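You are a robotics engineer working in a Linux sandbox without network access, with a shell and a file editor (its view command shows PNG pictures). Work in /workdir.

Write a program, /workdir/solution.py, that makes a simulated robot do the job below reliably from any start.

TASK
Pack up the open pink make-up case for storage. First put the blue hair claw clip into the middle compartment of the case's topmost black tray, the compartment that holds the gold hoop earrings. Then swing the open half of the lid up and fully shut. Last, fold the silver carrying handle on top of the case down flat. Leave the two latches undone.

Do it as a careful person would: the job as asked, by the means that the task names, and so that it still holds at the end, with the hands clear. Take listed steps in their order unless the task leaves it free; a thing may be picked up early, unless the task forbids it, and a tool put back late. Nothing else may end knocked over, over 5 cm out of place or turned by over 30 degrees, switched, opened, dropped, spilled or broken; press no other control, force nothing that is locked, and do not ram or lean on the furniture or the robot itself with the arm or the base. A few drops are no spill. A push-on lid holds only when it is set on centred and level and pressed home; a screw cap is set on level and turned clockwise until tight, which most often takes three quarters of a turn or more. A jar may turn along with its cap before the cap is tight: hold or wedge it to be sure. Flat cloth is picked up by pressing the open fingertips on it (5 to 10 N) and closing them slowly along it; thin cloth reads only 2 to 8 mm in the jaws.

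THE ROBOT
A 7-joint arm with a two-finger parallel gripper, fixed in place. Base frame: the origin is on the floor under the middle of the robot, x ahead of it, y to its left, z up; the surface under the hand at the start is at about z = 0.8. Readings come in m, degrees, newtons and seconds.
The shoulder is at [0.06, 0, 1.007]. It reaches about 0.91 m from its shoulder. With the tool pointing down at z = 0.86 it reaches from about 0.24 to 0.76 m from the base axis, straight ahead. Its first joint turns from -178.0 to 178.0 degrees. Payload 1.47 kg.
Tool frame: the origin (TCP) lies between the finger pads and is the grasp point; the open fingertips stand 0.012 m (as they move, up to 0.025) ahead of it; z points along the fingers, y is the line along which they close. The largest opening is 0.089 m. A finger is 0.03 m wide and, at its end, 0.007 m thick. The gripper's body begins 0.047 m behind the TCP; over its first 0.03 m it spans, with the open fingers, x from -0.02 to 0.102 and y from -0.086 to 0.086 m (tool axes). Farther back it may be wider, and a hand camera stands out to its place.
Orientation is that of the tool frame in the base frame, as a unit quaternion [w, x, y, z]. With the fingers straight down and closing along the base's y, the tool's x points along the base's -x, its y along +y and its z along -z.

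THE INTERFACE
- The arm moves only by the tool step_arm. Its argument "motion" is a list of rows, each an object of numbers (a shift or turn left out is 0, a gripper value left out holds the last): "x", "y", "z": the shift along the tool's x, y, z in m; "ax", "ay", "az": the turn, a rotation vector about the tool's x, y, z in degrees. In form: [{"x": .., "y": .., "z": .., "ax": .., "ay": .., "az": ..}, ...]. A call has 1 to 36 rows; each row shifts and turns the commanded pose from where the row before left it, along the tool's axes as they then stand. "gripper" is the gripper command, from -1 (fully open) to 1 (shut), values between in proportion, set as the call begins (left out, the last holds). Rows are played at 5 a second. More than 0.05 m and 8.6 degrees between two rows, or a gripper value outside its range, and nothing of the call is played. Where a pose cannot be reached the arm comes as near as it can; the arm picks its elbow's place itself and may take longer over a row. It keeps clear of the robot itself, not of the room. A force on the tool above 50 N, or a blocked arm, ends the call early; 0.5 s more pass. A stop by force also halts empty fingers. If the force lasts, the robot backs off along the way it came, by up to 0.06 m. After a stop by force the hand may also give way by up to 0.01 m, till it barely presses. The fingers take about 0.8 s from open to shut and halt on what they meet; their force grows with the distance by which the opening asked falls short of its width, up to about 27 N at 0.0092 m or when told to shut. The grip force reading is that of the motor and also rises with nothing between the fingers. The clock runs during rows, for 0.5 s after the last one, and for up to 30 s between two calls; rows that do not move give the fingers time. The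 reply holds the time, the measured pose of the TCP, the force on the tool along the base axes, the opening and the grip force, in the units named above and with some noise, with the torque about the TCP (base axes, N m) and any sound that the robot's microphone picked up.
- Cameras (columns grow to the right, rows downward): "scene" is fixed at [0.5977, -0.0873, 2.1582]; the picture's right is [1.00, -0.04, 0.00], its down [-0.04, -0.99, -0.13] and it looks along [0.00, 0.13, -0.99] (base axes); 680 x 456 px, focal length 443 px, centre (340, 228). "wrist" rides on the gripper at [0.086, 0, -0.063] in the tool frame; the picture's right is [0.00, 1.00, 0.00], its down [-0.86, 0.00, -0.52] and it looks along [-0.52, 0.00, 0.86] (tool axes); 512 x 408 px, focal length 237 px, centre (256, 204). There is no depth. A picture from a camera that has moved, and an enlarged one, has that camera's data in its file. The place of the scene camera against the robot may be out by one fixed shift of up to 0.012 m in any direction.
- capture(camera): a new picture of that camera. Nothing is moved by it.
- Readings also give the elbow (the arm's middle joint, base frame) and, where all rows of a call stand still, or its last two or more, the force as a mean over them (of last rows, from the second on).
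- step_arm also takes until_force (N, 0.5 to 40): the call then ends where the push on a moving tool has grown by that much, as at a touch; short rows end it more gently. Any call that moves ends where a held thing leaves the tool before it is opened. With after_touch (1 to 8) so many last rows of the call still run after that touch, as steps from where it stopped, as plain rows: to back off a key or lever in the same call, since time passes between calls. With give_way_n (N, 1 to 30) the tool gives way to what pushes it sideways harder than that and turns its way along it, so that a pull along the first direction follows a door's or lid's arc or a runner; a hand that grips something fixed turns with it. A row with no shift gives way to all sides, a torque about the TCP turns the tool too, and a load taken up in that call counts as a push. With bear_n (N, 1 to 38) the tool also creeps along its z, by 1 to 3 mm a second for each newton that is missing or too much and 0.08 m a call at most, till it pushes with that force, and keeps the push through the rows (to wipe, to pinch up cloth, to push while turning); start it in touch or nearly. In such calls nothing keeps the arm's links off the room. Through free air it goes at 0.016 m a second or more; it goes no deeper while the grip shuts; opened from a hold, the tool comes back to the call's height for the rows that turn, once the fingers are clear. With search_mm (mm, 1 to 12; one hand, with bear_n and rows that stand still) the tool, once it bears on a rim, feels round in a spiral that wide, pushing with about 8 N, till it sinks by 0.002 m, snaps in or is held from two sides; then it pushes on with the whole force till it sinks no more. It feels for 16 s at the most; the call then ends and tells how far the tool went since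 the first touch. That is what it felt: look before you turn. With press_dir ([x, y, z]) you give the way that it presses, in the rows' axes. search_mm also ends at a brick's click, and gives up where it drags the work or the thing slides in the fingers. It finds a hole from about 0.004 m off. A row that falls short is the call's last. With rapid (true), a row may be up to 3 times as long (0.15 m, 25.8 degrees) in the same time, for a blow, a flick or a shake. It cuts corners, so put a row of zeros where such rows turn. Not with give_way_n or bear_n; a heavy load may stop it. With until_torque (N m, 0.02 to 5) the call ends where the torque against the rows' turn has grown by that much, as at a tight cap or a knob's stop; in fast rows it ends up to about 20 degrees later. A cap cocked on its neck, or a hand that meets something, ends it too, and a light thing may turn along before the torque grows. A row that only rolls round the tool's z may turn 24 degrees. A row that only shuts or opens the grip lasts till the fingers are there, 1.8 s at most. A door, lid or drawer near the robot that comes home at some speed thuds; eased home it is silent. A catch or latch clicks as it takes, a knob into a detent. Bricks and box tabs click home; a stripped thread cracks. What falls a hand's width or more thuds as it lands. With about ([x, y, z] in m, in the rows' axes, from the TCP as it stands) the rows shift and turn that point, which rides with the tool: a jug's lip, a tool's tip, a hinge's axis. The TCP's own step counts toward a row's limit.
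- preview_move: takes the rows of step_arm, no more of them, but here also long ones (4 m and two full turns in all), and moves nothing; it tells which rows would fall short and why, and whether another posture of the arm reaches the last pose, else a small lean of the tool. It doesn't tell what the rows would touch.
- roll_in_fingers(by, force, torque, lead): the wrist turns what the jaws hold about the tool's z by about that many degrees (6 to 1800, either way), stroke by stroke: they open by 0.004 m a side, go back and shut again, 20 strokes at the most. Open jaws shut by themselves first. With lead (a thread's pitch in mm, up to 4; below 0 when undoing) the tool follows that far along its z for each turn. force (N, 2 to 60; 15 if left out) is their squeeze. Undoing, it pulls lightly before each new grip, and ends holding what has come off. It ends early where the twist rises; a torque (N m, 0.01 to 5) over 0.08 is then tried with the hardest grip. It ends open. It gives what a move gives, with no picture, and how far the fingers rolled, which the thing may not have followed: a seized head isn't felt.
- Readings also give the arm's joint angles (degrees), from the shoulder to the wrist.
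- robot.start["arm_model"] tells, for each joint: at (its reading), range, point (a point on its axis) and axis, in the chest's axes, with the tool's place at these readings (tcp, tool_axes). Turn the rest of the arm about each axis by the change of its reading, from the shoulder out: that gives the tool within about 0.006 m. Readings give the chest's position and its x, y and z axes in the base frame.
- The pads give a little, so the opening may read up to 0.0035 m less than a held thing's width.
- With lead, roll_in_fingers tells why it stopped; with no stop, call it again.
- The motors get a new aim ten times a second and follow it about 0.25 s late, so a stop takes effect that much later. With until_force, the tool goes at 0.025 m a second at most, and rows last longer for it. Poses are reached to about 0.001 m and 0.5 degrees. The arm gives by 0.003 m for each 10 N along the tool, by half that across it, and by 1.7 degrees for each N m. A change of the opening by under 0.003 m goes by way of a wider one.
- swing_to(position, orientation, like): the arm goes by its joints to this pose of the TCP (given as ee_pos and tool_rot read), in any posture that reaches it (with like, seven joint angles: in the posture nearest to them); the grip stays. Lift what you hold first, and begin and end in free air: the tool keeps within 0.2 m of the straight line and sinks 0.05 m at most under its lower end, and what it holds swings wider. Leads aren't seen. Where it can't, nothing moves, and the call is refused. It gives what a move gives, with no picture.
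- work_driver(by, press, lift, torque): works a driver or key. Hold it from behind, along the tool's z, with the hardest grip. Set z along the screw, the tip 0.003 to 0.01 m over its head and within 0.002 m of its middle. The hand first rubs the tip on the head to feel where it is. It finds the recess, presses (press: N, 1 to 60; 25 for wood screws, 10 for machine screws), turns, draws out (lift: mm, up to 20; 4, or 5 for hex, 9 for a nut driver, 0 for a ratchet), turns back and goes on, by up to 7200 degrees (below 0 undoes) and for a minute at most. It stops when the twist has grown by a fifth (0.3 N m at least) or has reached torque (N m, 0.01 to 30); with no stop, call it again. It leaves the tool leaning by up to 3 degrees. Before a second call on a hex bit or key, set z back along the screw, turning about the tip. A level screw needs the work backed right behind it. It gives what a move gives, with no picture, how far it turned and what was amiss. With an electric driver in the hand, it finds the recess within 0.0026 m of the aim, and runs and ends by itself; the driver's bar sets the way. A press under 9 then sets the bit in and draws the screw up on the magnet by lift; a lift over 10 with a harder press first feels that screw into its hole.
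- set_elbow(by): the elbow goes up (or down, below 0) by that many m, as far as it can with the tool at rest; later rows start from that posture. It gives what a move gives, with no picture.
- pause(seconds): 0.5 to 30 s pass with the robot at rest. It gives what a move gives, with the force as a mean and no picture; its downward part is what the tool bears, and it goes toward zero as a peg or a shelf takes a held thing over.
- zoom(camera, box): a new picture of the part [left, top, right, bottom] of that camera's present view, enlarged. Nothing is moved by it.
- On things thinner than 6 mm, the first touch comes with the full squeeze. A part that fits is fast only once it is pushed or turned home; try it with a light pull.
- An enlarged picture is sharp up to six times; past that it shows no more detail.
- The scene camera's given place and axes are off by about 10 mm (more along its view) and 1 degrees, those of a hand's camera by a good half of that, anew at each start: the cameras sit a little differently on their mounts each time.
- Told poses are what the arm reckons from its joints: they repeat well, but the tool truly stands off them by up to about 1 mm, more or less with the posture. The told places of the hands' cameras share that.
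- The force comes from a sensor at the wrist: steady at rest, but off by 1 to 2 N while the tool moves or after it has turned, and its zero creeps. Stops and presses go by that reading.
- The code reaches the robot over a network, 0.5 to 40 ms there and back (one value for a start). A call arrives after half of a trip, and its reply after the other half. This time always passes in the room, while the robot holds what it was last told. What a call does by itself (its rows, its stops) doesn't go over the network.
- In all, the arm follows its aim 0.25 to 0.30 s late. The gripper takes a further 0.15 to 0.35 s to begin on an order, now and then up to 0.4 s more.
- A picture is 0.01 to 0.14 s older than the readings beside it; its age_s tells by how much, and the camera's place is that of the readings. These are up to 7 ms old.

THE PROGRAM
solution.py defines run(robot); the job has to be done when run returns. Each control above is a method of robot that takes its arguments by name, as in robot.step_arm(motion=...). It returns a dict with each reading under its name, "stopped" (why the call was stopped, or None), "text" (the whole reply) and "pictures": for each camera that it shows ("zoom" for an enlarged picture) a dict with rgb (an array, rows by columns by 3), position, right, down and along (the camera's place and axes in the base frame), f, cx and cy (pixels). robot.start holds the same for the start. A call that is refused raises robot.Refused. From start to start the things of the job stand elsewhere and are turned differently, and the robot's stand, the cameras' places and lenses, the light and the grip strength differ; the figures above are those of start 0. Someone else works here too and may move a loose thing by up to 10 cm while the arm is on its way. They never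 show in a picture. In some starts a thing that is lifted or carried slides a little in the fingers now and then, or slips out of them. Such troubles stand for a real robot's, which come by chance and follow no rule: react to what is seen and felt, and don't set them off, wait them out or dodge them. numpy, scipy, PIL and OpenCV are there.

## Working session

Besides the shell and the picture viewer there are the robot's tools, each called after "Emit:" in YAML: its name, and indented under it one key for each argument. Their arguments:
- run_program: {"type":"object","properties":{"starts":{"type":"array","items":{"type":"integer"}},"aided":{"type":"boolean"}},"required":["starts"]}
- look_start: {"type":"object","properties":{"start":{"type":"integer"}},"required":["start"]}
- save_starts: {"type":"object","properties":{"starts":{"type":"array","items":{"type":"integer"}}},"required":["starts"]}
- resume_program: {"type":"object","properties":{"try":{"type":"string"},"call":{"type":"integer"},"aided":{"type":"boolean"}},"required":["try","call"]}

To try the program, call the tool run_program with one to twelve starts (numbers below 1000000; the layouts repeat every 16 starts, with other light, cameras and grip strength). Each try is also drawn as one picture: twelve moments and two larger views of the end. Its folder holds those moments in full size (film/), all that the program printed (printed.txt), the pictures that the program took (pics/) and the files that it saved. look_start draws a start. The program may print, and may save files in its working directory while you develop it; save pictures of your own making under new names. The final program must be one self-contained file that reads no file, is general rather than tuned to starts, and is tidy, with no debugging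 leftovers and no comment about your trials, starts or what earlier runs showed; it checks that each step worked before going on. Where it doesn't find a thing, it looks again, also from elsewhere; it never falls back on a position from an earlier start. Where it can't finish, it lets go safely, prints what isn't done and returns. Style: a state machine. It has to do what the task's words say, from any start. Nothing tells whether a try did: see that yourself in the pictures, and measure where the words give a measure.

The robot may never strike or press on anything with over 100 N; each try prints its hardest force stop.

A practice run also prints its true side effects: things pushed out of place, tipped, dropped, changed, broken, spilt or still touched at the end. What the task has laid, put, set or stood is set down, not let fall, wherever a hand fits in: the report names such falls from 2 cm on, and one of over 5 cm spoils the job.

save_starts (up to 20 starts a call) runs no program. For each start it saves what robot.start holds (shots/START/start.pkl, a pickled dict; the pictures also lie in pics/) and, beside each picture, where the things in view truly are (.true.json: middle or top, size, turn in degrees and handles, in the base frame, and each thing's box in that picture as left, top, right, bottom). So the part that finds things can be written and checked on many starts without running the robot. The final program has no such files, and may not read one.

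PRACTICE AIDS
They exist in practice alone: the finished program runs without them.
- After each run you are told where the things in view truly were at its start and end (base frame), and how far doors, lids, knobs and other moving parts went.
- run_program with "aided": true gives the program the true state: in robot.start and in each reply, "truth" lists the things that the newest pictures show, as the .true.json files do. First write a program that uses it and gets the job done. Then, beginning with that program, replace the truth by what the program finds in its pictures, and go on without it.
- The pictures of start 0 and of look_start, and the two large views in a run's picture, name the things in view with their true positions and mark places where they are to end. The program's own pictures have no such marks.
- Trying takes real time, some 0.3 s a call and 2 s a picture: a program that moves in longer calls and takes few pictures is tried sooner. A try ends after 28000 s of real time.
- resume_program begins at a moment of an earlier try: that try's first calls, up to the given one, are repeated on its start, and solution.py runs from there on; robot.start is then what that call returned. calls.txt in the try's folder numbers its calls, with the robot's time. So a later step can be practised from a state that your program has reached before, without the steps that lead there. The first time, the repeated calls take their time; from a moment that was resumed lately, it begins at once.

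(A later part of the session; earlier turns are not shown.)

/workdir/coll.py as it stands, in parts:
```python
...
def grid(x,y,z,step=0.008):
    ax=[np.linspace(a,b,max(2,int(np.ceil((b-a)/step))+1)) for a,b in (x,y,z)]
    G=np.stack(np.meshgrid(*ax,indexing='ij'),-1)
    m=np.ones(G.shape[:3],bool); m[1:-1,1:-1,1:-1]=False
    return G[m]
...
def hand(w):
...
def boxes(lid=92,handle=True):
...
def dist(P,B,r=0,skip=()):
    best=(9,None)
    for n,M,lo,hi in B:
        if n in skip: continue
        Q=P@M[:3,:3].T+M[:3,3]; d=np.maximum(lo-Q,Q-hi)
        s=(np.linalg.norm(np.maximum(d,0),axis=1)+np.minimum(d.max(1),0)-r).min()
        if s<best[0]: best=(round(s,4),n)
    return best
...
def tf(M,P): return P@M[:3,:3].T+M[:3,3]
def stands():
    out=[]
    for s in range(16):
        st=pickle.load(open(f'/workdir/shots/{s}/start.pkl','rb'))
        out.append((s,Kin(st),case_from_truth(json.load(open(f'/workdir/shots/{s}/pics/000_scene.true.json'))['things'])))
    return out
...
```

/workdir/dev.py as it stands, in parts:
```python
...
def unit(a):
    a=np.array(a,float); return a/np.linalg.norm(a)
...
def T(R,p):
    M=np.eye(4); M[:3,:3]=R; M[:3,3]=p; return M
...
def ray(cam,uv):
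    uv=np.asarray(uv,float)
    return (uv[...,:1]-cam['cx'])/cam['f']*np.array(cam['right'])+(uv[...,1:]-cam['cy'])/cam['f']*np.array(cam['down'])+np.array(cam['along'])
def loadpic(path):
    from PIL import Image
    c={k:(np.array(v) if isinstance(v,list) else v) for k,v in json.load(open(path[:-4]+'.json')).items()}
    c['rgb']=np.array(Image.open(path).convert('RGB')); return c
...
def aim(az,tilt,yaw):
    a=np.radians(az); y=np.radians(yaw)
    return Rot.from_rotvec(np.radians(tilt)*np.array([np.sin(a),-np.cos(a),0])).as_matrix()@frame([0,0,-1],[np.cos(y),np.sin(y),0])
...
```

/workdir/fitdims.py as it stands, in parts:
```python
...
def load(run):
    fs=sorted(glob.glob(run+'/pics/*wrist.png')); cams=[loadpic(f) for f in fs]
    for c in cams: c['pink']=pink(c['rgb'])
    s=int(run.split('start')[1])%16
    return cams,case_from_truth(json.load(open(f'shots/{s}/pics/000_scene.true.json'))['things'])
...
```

View /tmp/m.png

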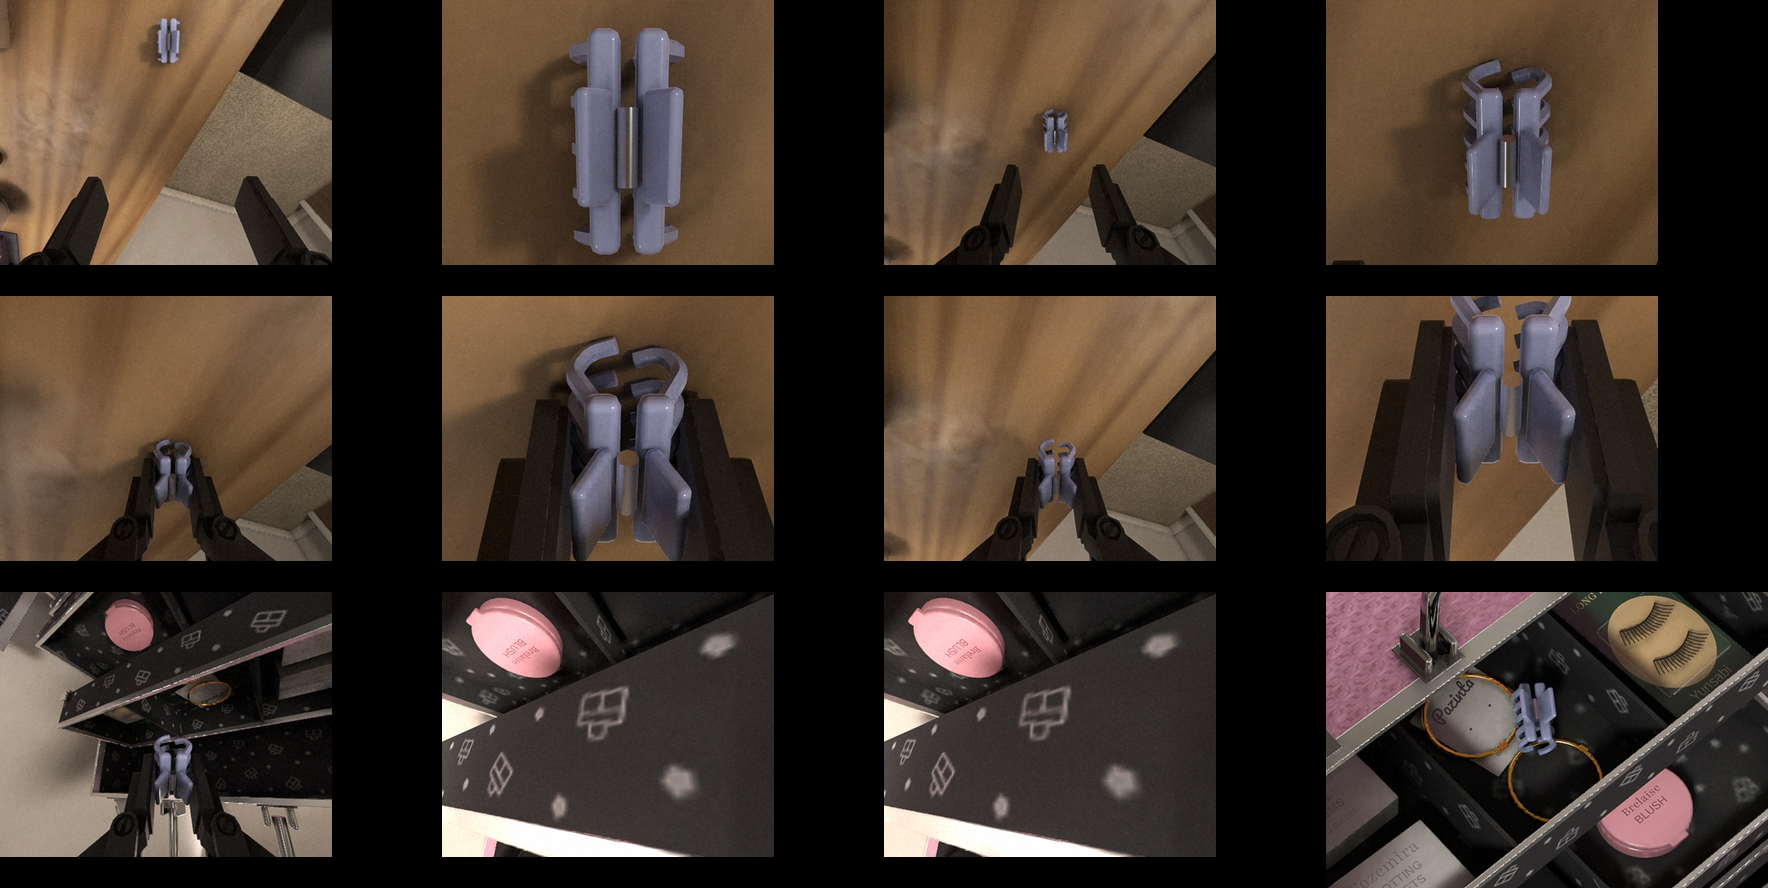

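```bash
cd /workdir; cat > /tmp/t.py <<'EOF'
import sys; sys.path.insert(0,'/workdir')
from coll import *; import cv2
def blue(rgb):
    f=cv2.GaussianBlur(rgb.astype(np.float32),(0,0),1.0); return (f[...,2]-np.maximum(f[...,0],f[...,1]))/(f.mean(2)+30),f
for s,k,C in stands():
    for c in('scene','wrist'):
        cam=loadpic(f'shots/{s}/pics/000_{c}.png'); b,f=blue(cam['rgb'])
        t=[x for x in json.load(open(f'shots/{s}/pics/000_{c}.true.json'))['things'] if x['name']=='hair claw clip']
        o=''
        if t and 'box' in t[0]:
            l,u,r,d=t[0]['box']; sub=b[max(0,u-3):d+3,max(0,l-3):r+3]; o=f'max {sub.max():.2f} n>.06 {(sub>.06).sum()} n>.1 {(sub>.1).sum()}'
        n,lab,st,ce=cv2.connectedComponentsWithStats((b>0.08).astype(np.uint8)); L=[]
        for i in range(1,n):
            if st[i,4]<8: continue
            r=ray(cam,ce[i]+.5); t_=(0.816-cam['position'][2])/r[2]; P=tf(np.linalg.inv(C),cam['position']+t_*r)
            L.append((round(float(P[0]),2),round(float(P[1]),2),round(float(st[i,4]*(t_/cam['f'])**2*1e4),1)))
        dark=(f.mean(2)<45)&(f.mean(2)>15)
        print(s,c,o,f'dark {np.median(b[dark]):.3f} {np.percentile(b[dark],99):.3f}',len(L),L[:5])
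EOF
python3 /tmp/t.py
cat > /tmp/t2.py <<'EOF'
import sys; sys.path.insert(0,'/workdir')
from coll import *
from scipy.optimize import differential_evolution as de
B=[b for b in boxes() if b[0] in('near','far','rim','end','back','roof','latch','handle')]
SH=[np.array([-.662,-.17,1.007]),np.array([-.68,-.078,1.007]),np.array([-.662,-.27,1.007])]
def reach(M):
    z=M[:3,2]; j7=M[:3,3]-0.247*z; o=0
    for s in SH:
        d=s-j7; n=unit(d-z*(d@z)); o=max(o,np.linalg.norm(j7+0.076*n-s))
    return o
F,H=hand(0.04); A=np.vstack([F,H,grid((-.0125,.0285),(-.015,.015),(-.004,.028))])
for lim in (0.632,0.615):
 for hz in (.035,.042,.05,.06,.075,.09,.105,.125):
      def MM(x): return T(aim(x[0],x[4],x[0]+180+x[1]),[x[2]/1000,x[3]/1000,1.121+hz])
      def f(x):
        M=MM(x); return -min(0.03,dist(tf(M,A),B)[0])+max(0,reach(M)-lim)+1e-5*abs(x[1])+1e-5*abs(x[2])
      r=de(f,[(30,75),(-20,20),(-30,20),(-70,-8),(30,55)],seed=1,popsize=10,maxiter=35,polish=False,tol=0)
      print(lim,hz,round(-r.fun*1000,1),r.x.round().astype(int),round(reach(MM(r.x)),3),flush=True)
EOF
python3 /tmp/t2.py
```

```text
0 scene max 0.04 n>.06 0 n>.1 0 dark -0.100 -0.049 0 []
0 wrist max 0.21 n>.06 210 n>.1 188 dark -0.055 0.035 2 [(-0.26, 0.05, 7.9), (-0.22, -0.61, 30.6)]
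1 scene max 0.16 n>.06 71 n>.1 56 dark -0.061 0.019 1 [(-0.33, -0.24, 5.3)]
1 wrist max 0.19 n>.06 173 n>.1 143 dark -0.065 0.040 3 [(-0.31, -0.24, 6.3), (-0.24, -0.64, 61.8), (0.03, -0.81, 12.1)]
2 scene max 0.14 n>.06 56 n>.1 40 dark -0.042 0.017 1 [(-0.43, 0.16, 5.4)]
2 wrist max 0.15 n>.06 122 n>.1 86 dark -0.127 -0.031 1 [(-0.43, 0.16, 4.9)]
3 scene max 0.09 n>.06 19 n>.1 0 dark -0.103 0.009 4 [(0.17, -0.9, 24.2), (0.08, -0.84, 2.6), (0.02, -0.97, 14.1), (-0.15, -0.91, 57.7)]
3 wrist max 0.12 n>.06 137 n>.1 29 dark -0.147 -0.053 2 [(-0.31, 0.23, 3.0), (-0.24, -0.66, 51.0)]
4 scene max 0.14 n>.06 37 n>.1 21 dark -0.133 -0.004 5 [(0.15, -0.9, 22.6), (0.06, -0.85, 1.4), (0.0, -0.98, 10.7), (-0.15, -0.88, 2.6), (-0.31, 0.09, 3.3)]
4 wrist max 0.25 n>.06 249 n>.1 223 dark -0.003 0.078 7 [(-0.3, 0.11, 10.3), (0.12, 0.23, 7.6), (-0.17, 0.71, 35.7), (-0.11, 0.77, 30.6), (-0.15, 0.73, 2.3)]
5 scene max 0.18 n>.06 69 n>.1 53 dark -0.048 0.031 1 [(-0.35, -0.14, 5.6)]
5 wrist max 0.20 n>.06 251 n>.1 147 dark -0.107 -0.027 2 [(-0.38, -0.16, 5.4), (-0.2, -0.61, 10.7)]
6 scene max 0.19 n>.06 121 n>.1 109 dark -0.004 0.055 3 [(-0.04, -0.93, 7.7), (-0.37, 0.07, 7.0), (0.08, 0.21, 1.6)]
6 wrist max 0.18 n>.06 202 n>.1 141 dark -0.053 0.038 2 [(-0.33, 0.08, 7.7), (-0.25, -0.63, 55.2)]
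7 scene max 0.15 n>.06 110 n>.1 68 dark -0.088 -0.032 2 [(0.15, -0.93, 22.1), (-0.31, -0.14, 4.1)]
7 wrist max 0.02 n>.06 0 n>.1 0 dark -0.261 -0.187 0 []
8 scene max 0.13 n>.06 78 n>.1 20 dark -0.072 -0.012 1 [(-0.45, -0.06, 2.7)]
8 wrist max 0.07 n>.06 5 n>.1 0 dark -0.215 -0.126 0 []
9 scene max 0.11 n>.06 50 n>.1 6 dark -0.025 0.033 2 [(-0.26, -0.09, 2.7), (0.14, -0.89, 25.5)]
9 wrist max 0.16 n>.06 186 n>.1 102 dark -0.079 -0.009 2 [(-0.25, -0.08, 4.9), (-0.18, -0.6, 5.8)]
10 scene max 0.09 n>.06 8 n>.1 0 dark -0.086 -0.043 0 []
10 wrist max 0.08 n>.06 26 n>.1 0 dark -0.180 -0.097 1 [(0.12, 0.23, 0.8)]
11 scene max 0.14 n>.06 113 n>.1 71 dark -0.036 0.010 1 [(-0.35, 0.18, 5.8)]
11 wrist max 0.16 n>.06 290 n>.1 232 dark -0.115 -0.035 2 [(-0.35, 0.19, 8.9), (-0.22, -0.65, 39.8)]
12 scene max 0.15 n>.06 53 n>.1 35 dark -0.071 -0.004 4 [(-0.45, -0.0, 4.5), (0.12, -0.89, 21.1), (0.03, -0.84, 1.4), (-0.03, -0.96, 11.3)]
12 wrist max 0.20 n>.06 246 n>.1 214 dark -0.099 -0.008 1 [(-0.45, -0.02, 7.9)]
13 scene max 0.13 n>.06 64 n>.1 30 dark -0.067 -0.011 1 [(-0.36, -0.19, 4.0)]
13 wrist max 0.17 n>.06 226 n>.1 162 dark -0.099 -0.015 2 [(-0.34, -0.21, 6.0), (-0.19, -0.66, 30.4)]
14 scene max 0.07 n>.06 5 n>.1 0 dark -0.118 -0.045 3 [(0.14, -0.91, 13.9), (0.01, -1.0, 6.2), (0.13, 0.2, 1.3)]
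14 wrist max 0.18 n>.06 273 n>.1 219 dark -0.074 0.011 2 [(-0.31, -0.11, 7.4), (-0.18, -0.6, 8.4)]
15 scene max 0.16 n>.06 105 n>.1 78 dark -0.038 0.019 1 [(-0.37, 0.05, 6.1)]
15 wrist max 0.16 n>.06 253 n>.1 159 dark -0.126 -0.038 2 [(-0.36, 0.06, 6.2), (-0.2, -0.6, 13.0)]
0.632 0.035 8.0 [ 59   0   9 -13  37] 0.632
0.632 0.042 11.3 [ 59   1   6 -16  37] 0.632
0.632 0.05 14.3 [ 64   0   3 -15  43] 0.631
0.632 0.06 17.3 [ 65  -1   1 -18  45] 0.632
0.632 0.075 24.4 [ 64   9  -2 -18  46] 0.63
0.632 0.09 28.3 [ 65  15   0 -27  53] 0.632
0.632 0.105 28.4 [ 62  19   0 -44  53] 0.631
0.632 0.125 30.0 [ 37   0   0 -69  40] 0.629
0.615 0.035 6.4 [ 53   3  10 -15  39] 0.614
0.615 0.042 9.5 [ 56   3   7 -15  41] 0.615
0.615 0.05 12.9 [ 62   1   4 -15  48] 0.615
0.615 0.06 16.4 [ 64   1   3 -18  53] 0.614
0.615 0.075 23.2 [ 58  13   0 -19  47] 0.615
0.615 0.09 28.3 [ 61  17   0 -27  55] 0.615
0.615 0.105 28.3 [ 59  20  -8 -45  54] 0.614
0.615 0.125 30.0 [ 32   0   0 -67  42] 0.613
```

```bash
cd /workdir && ls && cat dev.py && cat coll.py
```

```text
__pycache__
coll.py
dev.py
fitdims.py
mont.py
pics
runs
shots
solution.py
start0
wire.py
import numpy as np, json, pickle, os, glob
from scipy.spatial.transform import Rotation as Rot
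np.set_printoptions(precision=4,suppress=True,linewidth=170)
def q2R(q): return Rot.from_quat([q[1],q[2],q[3],q[0]]).as_matrix()
def R2q(R):
    x,y,z,w=Rot.from_matrix(R).as_quat(); return [float(w),float(x),float(y),float(z)]
def unit(a):
    a=np.array(a,float); return a/np.linalg.norm(a)
def frame(z,x):
    z=unit(z); x=np.array(x,float); x=unit(x-z*(x@z))
    return np.c_[x,np.cross(z,x),z]
def rot(axis,deg): return Rot.from_rotvec(unit(axis)*np.radians(deg)).as_matrix()
def T(R,p):
    M=np.eye(4); M[:3,:3]=R; M[:3,3]=p; return M
def case_from_truth(things):
    t={x['name']:x for x in things}
    c=t['lift-out tray jewellery compartment']
    return T(rot([0,0,1],c['yaw']),[c['top'][0],c['top'][1],0])
def project(cam,P):
    d=np.asarray(P,float)-cam['position']; z=d@cam['along']
    return np.stack([cam['cx']+cam['f']*(d@cam['right'])/z,cam['cy']+cam['f']*(d@cam['down'])/z],-1)
def ray(cam,uv):
    uv=np.asarray(uv,float)
    return (uv[...,:1]-cam['cx'])/cam['f']*np.array(cam['right'])+(uv[...,1:]-cam['cy'])/cam['f']*np.array(cam['down'])+np.array(cam['along'])
def loadpic(path):
    from PIL import Image
    c={k:(np.array(v) if isinstance(v,list) else v) for k,v in json.load(open(path[:-4]+'.json')).items()}
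    c['rgb']=np.array(Image.open(path).convert('RGB')); return c
class Dev:
    def __init__(s,robot): s.robot=robot; s.r=robot.start
    @property
    def pose(s): return T(q2R(s.r['tool_rot']),s.r['ee_pos'])
    def show(s,tag=''):
        r=s.r; print(tag,'t',r['time'],'p',r['ee_pos'],'F',r['force'],'M',r['torque'],'w',r['gripper_width'],r['grasp_force'],'q',r['joint angles'],'stop',r['stopped'],[l for l in r['text'].split('\n') if 'sound' in l or 'hear' in l or 'short' in l])
    def rows(s,poses,step=0.04,turn=7):
        rows=[];A=s.pose
        for B in poses:
            rv=Rot.from_matrix(A[:3,:3].T@B[:3,:3]).as_rotvec()
            n=int(max(1,np.ceil(np.linalg.norm(B[:3,3]-A[:3,3])/step),np.ceil(np.degrees(np.linalg.norm(rv))/turn)))
            for i in range(n):
                R=A[:3,:3]@Rot.from_rotvec(rv*i/n).as_matrix()
                d=R.T@(B[:3,3]-A[:3,3])/n
                rows.append(dict(zip(['x','y','z','ax','ay','az'],map(float,[*d,*np.degrees(rv/n)]))))
            A=B
        return rows
    def go(s,*poses,step=0.04,turn=7,**kw):
        rows=s.rows(poses,step,turn)
        for i in range(0,len(rows),36):
            s.r=s.robot.step_arm(motion=rows[i:i+36],**kw)
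            if s.r['stopped']: break
        return s.r
    def grip(s,g,n=5):
        s.r=s.robot.step_arm(motion=[{}]*n,gripper=g); return s.r
    def swing(s,M,like=None):
        kw={} if like is None else dict(like=[float(a) for a in like])
        s.r=s.robot.swing_to(position=[float(a) for a in M[:3,3]],orientation=R2q(M[:3,:3]),**kw); return s.r
    def cap(s,c='wrist'): return s.robot.capture(camera=c)['pictures'][c]
    def zoom_at(s,c,cam,P,half):
        uv=project(cam,P); h,w=cam['rgb'].shape[:2]
        x=np.clip(uv[0],half,w-half); y=np.clip(uv[1],half*h/w,h-half*h/w)
        return s.robot.zoom(camera=c,box=[int(x-half),int(y-half*h/w),int(x+half),int(y+half*h/w)])['pictures']['zoom']
class Kin:
    def __init__(s,start):
        m=start['arm_model']; ch=np.array(start['chest position']); A=np.array(start['chest axes']).T
        s.q0=np.radians(m['at']); s.lim=np.radians(m['range'])
        s.P=np.array(m['point'])@A.T+ch; s.W=np.array(m['axis'])@A.T; s.W/=np.linalg.norm(s.W,axis=1)[:,None]
        U,_,V=np.linalg.svd(A@np.array(m['tool_axes']).T)
        s.M=T(U@V,A@np.array(m['tcp'])+ch)
        s.K=[np.array([[0,-w[2],w[1]],[w[2],0,-w[0]],[-w[1],w[0],0]]) for w in s.W]
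    def chain(s,q):
        G=np.eye(4); out=[]
        for i in range(7):
            a=q[i]-s.q0[i]; K=s.K[i]; R=np.eye(3)+np.sin(a)*K+(1-np.cos(a))*K@K
            G=G@T(R,s.P[i]-R@s.P[i]); out.append(G)
        return out
    def fk(s,q):
        Gs=s.chain(q); M=Gs[-1]@s.M
        P=np.array([G[:3,:3]@p+G[:3,3] for G,p in zip(Gs,s.P)]); W=np.array([G[:3,:3]@w for G,w in zip(Gs,s.W)])
        return M,P,W
    def ik(s,M,q,pref=None,n=60):
        q=np.array(q,float)
        for it in range(n):
            F,P,W=s.fk(q)
            e=np.r_[M[:3,3]-F[:3,3],0.3*Rot.from_matrix(M[:3,:3]@F[:3,:3].T).as_rotvec()]
            J=np.r_[np.cross(W,F[:3,3]-P).T,0.3*W.T]
            Ji=J.T@np.linalg.inv(J@J.T+1e-4*np.eye(6))
            dq=Ji@e
            if pref is not None and it<n-15:
                g=np.zeros(7); g[2]=pref-q[2]; dq+=0.5*(g-Ji@(J@g))
            elif np.linalg.norm(e)<1e-4: break
            dq*=min(1,0.3/max(1e-9,np.abs(dq).max()))
            q=np.clip(q+dq,s.lim[:,0]+0.02,s.lim[:,1]-0.02)
        return q,np.linalg.norm(e)
def aim(az,tilt,yaw):
    a=np.radians(az); y=np.radians(yaw)
    return Rot.from_rotvec(np.radians(tilt)*np.array([np.sin(a),-np.cos(a),0])).as_matrix()@frame([0,0,-1],[np.cos(y),np.sin(y),0])
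def unaim(R):
    z=R[:,2]; tilt=np.degrees(np.arccos(np.clip(-z[2],-1,1))); az=np.degrees(np.arctan2(z[1],z[0]))
    x=(aim(az,tilt,0).T@R)[:,0]
    return np.array([tilt*np.cos(np.radians(az)),tilt*np.sin(np.radians(az)),-np.degrees(np.arctan2(x[1],x[0]))])
def between(A,B,wind=0,step=0.04,turn=7):
    a=unaim(A[:3,:3]);b=unaim(B[:3,:3]); b[2]=a[2]+(b[2]-a[2]+180)%360-180+360*wind
    n=int(max(1,np.ceil(np.linalg.norm(B[:3,3]-A[:3,3])/step),np.ceil(np.linalg.norm(b-a)/turn*1.15)))
    out=[]
    for t in np.linspace(0,1,n+1)[1:]:
        c=a+(b-a)*t
        out.append(T(aim(np.degrees(np.arctan2(c[1],c[0])),np.hypot(c[0],c[1]),c[2]),A[:3,3]+(B[:3,3]-A[:3,3])*t))
    return out
def simulate(k,q,poses):
    err=0;Q=[]
    for M in poses:
        q,e=k.ik(M,q,n=8); err=max(err,e);Q.append(q)
    return np.array(Q),err
def travel(d,k,B):
    q=np.radians(d.r['joint angles']); best=None
    for w in (0,-1,1):
        P=between(d.pose,B,w); Q,e=simulate(k,q,P); c=e*100+np.abs(Q[:,6]).max()*0.1+np.abs(Q[-1,6])*.3+0.1*abs(w)
        if best is None or c<best[0]: best=(c,P,Q,e)
    d.go(*best[1],turn=8.5,step=0.049); print('   predicted',np.degrees(best[2][-1]).round(1),round(best[3],4)); d.show()
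from dev import *
def grid(x,y,z,step=0.008):
    ax=[np.linspace(a,b,max(2,int(np.ceil((b-a)/step))+1)) for a,b in (x,y,z)]
    G=np.stack(np.meshgrid(*ax,indexing='ij'),-1)
    m=np.ones(G.shape[:3],bool); m[1:-1,1:-1,1:-1]=False
    return G[m]
def tip(w):
    return 0.059098+np.sqrt(0.055**2-(w/2-0.009)**2)+0.061-0.15
def hand(w):
    h=w/2; t=tip(w)
    F=[grid((-.015,.015),(h,h+.007),(t-.04,t)),grid((-.008,.008),(h,h+.012),(t-.045,t-.008)),grid((-.014,.014),(h,h+.018),(t-.06,t-.04)),
       np.array([[x,y,z] for x in (-.008,.008) for y,z in np.r_[np.linspace([h+.018,t-.043],[h+.032,t-.055],5),np.linspace([h+.032,t-.055],[min(h+.05,.086),t-.072],5),np.linspace([min(h+.05,.086),t-.072],[.045,-.095],7)]])]
    F=np.vstack(F); F=np.vstack([F,F*[1,-1,1]])
    th=np.linspace(0,2*np.pi,40,endpoint=False); rings=[]
    for z in np.r_[np.linspace(-.047,-.15,15),-.16,-.17,-.18]:
        ax,ay,n=[np.interp(-z,[.047,.06,.10,.15,.151],v) for v in ([.019,.022,.029,.0375,.0375],[.047,.051,.05,.044,.0375],[5,5,4,2.5,2])]
        r=(np.abs(np.cos(th)/ax)**n+np.abs(np.sin(th)/ay)**n)**(-1/n)
        rings.append(np.c_[r*np.cos(th),r*np.sin(th),np.full(40,z)])
    B=np.vstack(rings+[grid((.072,.106),(-.014,.014),(-.11,-.055),.007),np.array([[x,y,z+dz] for x,z in np.linspace([.03,-.13],[.08,-.10],10) for y in(-.006,.006) for dz in(-.007,.007)]),grid((-.059,-.033),(-.018,.018),(-.125,-.087),.007),grid((-.008,.008),(-.053,-.04),(-.172,-.155))])
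    return F,B
def boxes(lid=92,handle=True):
    B={'desk':([-.48,-.42,.7],[.25,1.2,.8]),'base':([-.19,-.137,.8],[.19,.137,.958]),'trays':([-.185,-.125,.95],[.185,.125,1.07]),
    'floor':([-.178,-.072,1.07],[.178,.072,1.121]),'near':([-.178,-.075,1.12],[-.054,.072,1.17]),'far':([.054,-.075,1.12],[.178,.072,1.17]),'rim':([-.178,-.075,1.12],[.178,-.067,1.17]),
    'end':([-.19,0,.95],[-.175,.137,1.26]),'end2':([.175,0,.95],[.19,.137,1.26]),'back':([-.19,.067,.95],[.19,.137,1.26]),'roof':([-.19,0,1.245],[.19,.137,1.26]),
    'latch':([-.158,.008,1.26],[-.122,.065,1.322]),'latch2':([.122,.008,1.26],[.158,.065,1.322]),
    'stuff':([-.24,.27,.8],[.2,1,.9])}
    if handle: B['handle']=([-.066,.01,1.26],[.066,.032,1.35])
    out=[(n,np.eye(4),np.array(a),np.array(b)) for n,(a,b) in B.items()]
    piv=np.array([0,-0.139,0.958]);R=rot([1,0,0],-lid)
    out.append(('lid',T(R,piv-R@piv),np.array([-.19,-.137,.958]),np.array([.19,0,1.26])))
    return out
def dist(P,B,r=0,skip=()):
    best=(9,None)
    for n,M,lo,hi in B:
        if n in skip: continue
        Q=P@M[:3,:3].T+M[:3,3]; d=np.maximum(lo-Q,Q-hi)
        s=(np.linalg.norm(np.maximum(d,0),axis=1)+np.minimum(d.max(1),0)-r).min()
        if s<best[0]: best=(round(s,4),n)
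    return best
def armspheres(k,q):
    M,P,W=k.fk(q); z=M[:3,2]; p=M[:3,3]; S=[]
    for a in (.19,.22,.25): S.append([*(p-a*z),.045])
    S+= [[*P[5],.048],[*(P[5]-.05*W[5]),.048]]
    for a in (.06,.12): S.append([*(P[5]-.065*W[5]-a*W[4]),.04])
    for a in (.18,.24,.30): S.append([*(P[5]-a*W[4]),.055])
    S+=[[*P[3],.075],[*(P[3]-.05*W[3]),.06],[*(P[3]+.05*W[3]),.06]]
    return np.array(S)
def tf(M,P): return P@M[:3,:3].T+M[:3,3]
def stands():
    out=[]
    for s in range(16):
        st=pickle.load(open(f'/workdir/shots/{s}/start.pkl','rb'))
        out.append((s,Kin(st),case_from_truth(json.load(open(f'/workdir/shots/{s}/pics/000_scene.true.json'))['things'])))
    return out
def lean(az,tilt,roll):
    a=np.radians(az);t=np.radians(tilt)
    z=[np.sin(t)*np.cos(a),np.sin(t)*np.sin(a),-np.cos(t)]
    x=[np.cos(t)*np.cos(a),np.cos(t)*np.sin(a),np.sin(t)]
    return frame(z,x)@rot([0,0,1],roll)
def seed(C,M):
    p=(C@M)[:3,3]; return np.array([np.arctan2(p[1],p[0]-.06),0,0,1.5,0,.8,0])
```

```bash
cd /workdir && cat fitdims.py && cat solution.py && cat mont.py && nproc && free -g && python3 -c "import cv2,scipy,numpy,sys;print(cv2.__version__,scipy.__version__,numpy.__version__,sys.version)"
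```

```text
import sys; sys.path.insert(0,'/workdir')
from dev import *; import cv2
from scipy.optimize import least_squares
from scipy.ndimage import map_coordinates, gaussian_filter1d
def pink(rgb):
    f=cv2.GaussianBlur(rgb.astype(np.float32),(0,0),0.7); return (f[...,0]+f[...,2]-2*f[...,1])/(f.sum(2)/3+20)
names='L zt a v0 v1 z0 z1 b z2 z3 ang tv0 tv1'.split()
D0=np.array([.19,1.258,.174,.016,.12,.974,1.242,.12,.818,.942,92,.016,.12])
def panels(D):
    L,zt,a,v0,v1,z0,z1,b,z2,z3,ang,tv0,tv1=D
    piv=np.array([0,-0.139,0.958]);R=rot([1,0,0],ang)
    P=[[[-a,tv0,zt],[a,tv0,zt],[a,tv1,zt],[-a,tv1,zt]],[[-L,v0,z0],[-L,v0,z1],[-L,v1,z1],[-L,v1,z0]],[[-L,-b,z2],[-L,-b,z3],[-L,b,z3],[-L,b,z2]],
       (np.array([[-L,-v1,z0],[-L,-v1,z1],[-L,-v0,z1],[-L,-v0,z0]])-piv)@R.T+piv]
    return np.array(P,float)
t=np.linspace(.15,.85,12)[:,None]
def samples(D):
    X=[];Tn=[];N=[];Ce=[]
    for P in panels(D):
        n=unit(np.cross(P[1]-P[0],P[2]-P[1]))
        for i in range(4):
            X.append(P[i]+(P[(i+1)%4]-P[i])*t); Tn+=[unit(P[(i+1)%4]-P[i])]*len(t); N+=[n]*len(t); Ce+=[P.mean(0)]*len(t)
    return np.vstack(X),np.array(Tn),np.array(N),np.array(Ce)
def fix(cam,e):
    A=np.c_[cam['right'],cam['down'],cam['along']]; B=A@Rot.from_rotvec(e[3:]).as_matrix()
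    return dict(cam,position=cam['position']+A@e[:3],right=B[:,0],down=B[:,1],along=B[:,2])
def tf(M,P): return P@M[:3,:3].T+M[:3,3]
def measure(cam,C,D,R):
    X,Tn,N,Ce=samples(D); X=tf(C,X);Ce=tf(C,Ce);Tn=Tn@C[:3,:3].T;N=N@C[:3,:3].T
    v=cam['position']-X; face=(v*N).sum(1)/np.linalg.norm(v,axis=1)
    p=project(cam,X); d=project(cam,X+1e-3*Tn)-p; n=d[:,::-1]*[1,-1]; n/=np.linalg.norm(n,axis=1)[:,None]
    n*=np.sign(((p-project(cam,Ce))*n).sum(1))[:,None]
    s=np.arange(-R-3,R+3.01,0.25); G=p[:,None]+s[None,:,None]*n[:,None]
    V=map_coordinates(cam['pink'],[G[...,1]-.5,G[...,0]-.5],order=1,cval=np.nan)
    g=-gaussian_filter1d(V,4,axis=1,order=1)[:,12:-12]*4; ok=np.isfinite(g).all(1); g=np.nan_to_num(g); j=g.argmax(1)
    ok&=(g.max(1)>0.05)&(face>0.25)&(j>0)&(j<g.shape[1]-1)&(-v@cam['along']>0.05)
    return np.where(ok)[0],(p+s[12:-12][j][:,None]*n)[ok],n[ok]
def load(run):
    fs=sorted(glob.glob(run+'/pics/*wrist.png')); cams=[loadpic(f) for f in fs]
    for c in cams: c['pink']=pink(c['rgb'])
    s=int(run.split('start')[1])%16
    return cams,case_from_truth(json.load(open(f'shots/{s}/pics/000_scene.true.json'))['things'])
if __name__=='__main__':
    runs=[load(r) for r in sys.argv[1:]]
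    x=np.r_[D0,np.zeros(6*len(runs))]; nD=len(D0)
    for R in (12,8,4,3,3):
        obs=[[measure(fix(c,x[nD+6*i:][:6]),C,x[:nD],R) for c in cams] for i,(cams,C) in enumerate(runs)]
        def res(x):
            X=samples(x[:nD])[0]; o=[]
            for i,(cams,C) in enumerate(runs):
                e=x[nD+6*i:][:6]
                for c,(idx,p,n) in zip(cams,obs[i]): o.append(((project(fix(c,e),tf(C,X[idx]))-p)*n).sum(1))
            return np.concatenate(o)
        r=least_squares(res,x,loss='cauchy',f_scale=R/6,x_scale='jac'); x=r.x
        print(R,len(r.fun),np.median(np.abs(r.fun)),np.mean(np.abs(r.fun)<1))
    print(dict(zip(names,x[:nD].round(4).tolist()))); E=x[nD:].reshape(-1,6); print(np.c_[E[:,:3]*1000,np.degrees(E[:,3:])].round(2))
    pickle.dump(dict(zip(sys.argv[1:],E)),open('/tmp/mounts.pkl','wb'))
    ids=np.concatenate([o[0] for ob in obs for o in ob])//len(t); view=np.concatenate([np.full(len(o[0]),j) for ob in obs for j,o in enumerate(ob)])
    for e in range(16):
        m=ids==e; print(e//4,e%4,m.sum(),[round(float(np.median(r.fun[m&(view==j)])),1) if (m&(view==j)).sum()>3 else None for j in range(7)])
import sys; sys.path.insert(0,'/workdir')
from coll import *
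def clip(r): 
    return [{k:v for k,v in x.items() if k in('name','centre','yaw','tilt','now','foot_top_z')} for x in r['truth'] if 'claw' in x['name']]
def run(robot):
    d=Dev(robot); C=case_from_truth(robot.start['truth']); k=Kin(robot.start); sc=robot.start['pictures']['scene']
    c=[x for x in robot.start['truth'] if x['name']=='hair claw clip'][0]
    yaw=c['yaw']; P=np.array(c['centre'])+0.006*np.array([-np.sin(np.radians(yaw)),np.cos(np.radians(yaw)),0])
    mode={114:'sides',140:'ends',-42:'wings'}[int(yaw)]
    ty=yaw if mode=='sides' else yaw+90
    ty=(ty+120)%180-120
    R=aim(0,0,ty); off={'sides':0.008,'ends':0.004,'wings':0.0}[mode]; h={'sides':0.028,'ends':0.036,'wings':0.048}[mode]; w={'sides':.027,'ends':.041,'wings':.022}[mode]
    G=T(R,P-off*R[:,0]); G[2,3]=0.8+h
    p=d.pose; p[:3,3]=[0.3,p[1,3]*.6,1.25]; d.go(p)
    travel(d,k,T(R,[0.3,0.15,1.15]))
    L=T(R,P-0.086*R[:,0]); L[2,3]=0.95; d.go(L); cam=d.cap(); d.zoom_at('wrist',cam,P,50)
    U=G.copy(); U[2,3]+=0.06; d.go(U,gripper=1-2*(w+0.024)/0.0888); cam=d.cap(); d.zoom_at('wrist',cam,P,70)
    d.go(G,step=0.015); d.show('down')
    d.grip(1,7); d.show('shut'); cam=d.cap(); d.zoom_at('wrist',cam,P,80)
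    d.go(U,step=0.015); d.show('up'); r=robot.capture(camera='wrist'); print(clip(r)); d.zoom_at('wrist',r['pictures']['wrist'],U[:3,3],80)
    Rp=aim(58,37,238)
    def at(u,v,z): return C@T(Rp,[u,v,1.121+z])
    d.go(C@T(R,[-0.33,-0.05,1.25])); d.show()
    travel(d,k,at(-0.28,-0.08,0.14))
    d.go(at(0,-0.07,0.13)); d.show(); d.cap()
    d.go(at(0,-0.045,0.10),at(0,-0.035,0.08),at(0,-0.022,0.06),step=0.015); d.grip(1,2); d.show('above')
    d.go(at(0.005,-0.016,0.045),at(0.008,-0.014,0.035),at(0.009,-0.013,0.022),step=0.003,until_force=3); d.show('touch')
    d.grip(1,3); d.show(); r=robot.capture(camera='wrist'); print(clip(r), np.linalg.inv(C)@d.pose[:,3]-[0,0,1.121,0])
    d.grip(1-2*(d.r['gripper_width']+0.009)/0.0888,6); d.show('open'); r=robot.capture(camera='wrist'); print(clip(r))
    d.go(at(0,-0.022,0.06),at(0,-0.035,0.08),at(0,-0.045,0.10),at(0,-0.07,0.13),step=0.015); d.show('out')
    d.go(at(-0.28,-0.08,0.14)); d.zoom_at('scene',sc,(C@[0,-0.02,1.13,1])[:3],60)
import sys
from PIL import Image
def mont(files,out,cols=2,scale=1.0):
    ims=[Image.open(f).convert('RGB') if isinstance(f,str) else Image.fromarray(f) for f in files]
    ims=[i.resize((int(i.width*scale),int(i.height*scale)),Image.LANCZOS) for i in ims]
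    w=max(i.width for i in ims);h=max(i.height for i in ims)
    rows=(len(ims)+cols-1)//cols
    M=Image.new('RGB',(cols*w,rows*h))
    for k,i in enumerate(ims): M.paste(i,((k%cols)*w,(k//cols)*h))
    M.save(out)
if __name__=='__main__':
    mont(sys.argv[4:],sys.argv[1],int(sys.argv[2]),float(sys.argv[3]))
2
               total        used        free      shared  buff/cache   available
Mem:               3           0           3           0           0           3
Swap:              0           0           0
4.12.0 1.16.1 2.3.5 3.13.15 (main, Aug  5 2026, 12:25:43) [GCC 15.3.0]
```

View /workdir/start0/pics/000_scene.png

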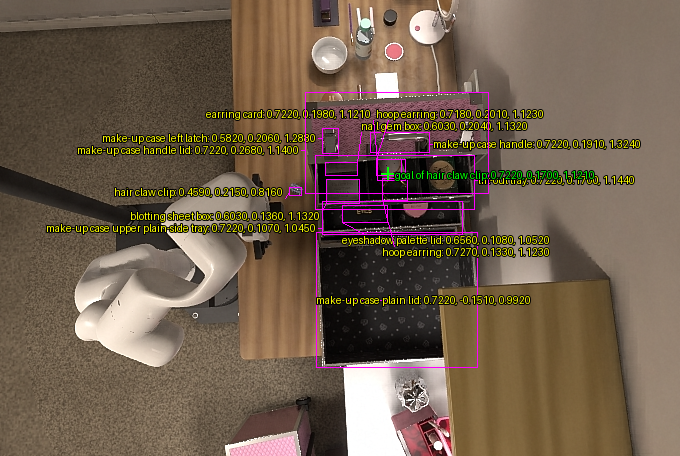

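View /workdir/start0/pics/000_wrist.png

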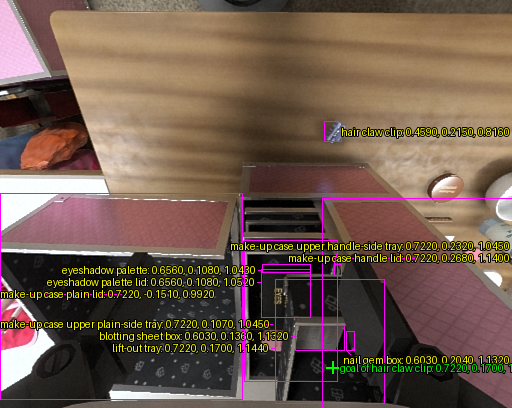

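```bash
cd /workdir && ls shots/0 shots/0/pics runs runs/007_start15/pics && python3 mont.py /tmp/m1.png 4 0.6 $(for i in $(seq 0 15); do echo shots/$i/pics/000_scene.png; done) && python3 mont.py /tmp/m2.png 4 0.6 $(ls runs/007_start15/pics/*.png runs/007_start3/pics/*.png | grep -v 000_ | head -20)
```

```text
runs:
002_start0
003_start0
004_start0
005_start0
006_start10
006_start9
007_start15
007_start3
007_start6

runs/007_start15/pics:
000_scene.json
000_scene.png
000_wrist.json
000_wrist.png
006_wrist.json
006_wrist.png
007_zoom.json
007_zoom.png
009_wrist.json
009_wrist.png
010_zoom.json
010_zoom.png
014_wrist.json
014_wrist.png
015_zoom.json
015_zoom.png
017_wrist.json
017_wrist.png
018_zoom.json
018_zoom.png
024_wrist.json
024_wrist.png
030_wrist.json
030_wrist.png
032_wrist.json
032_wrist.png
036_zoom.json
036_zoom.png

shots/0:
pics
start.pkl

shots/0/pics:
000_scene.json
000_scene.png
000_scene.true.json
000_wrist.json
000_wrist.png
000_wrist.true.json
```

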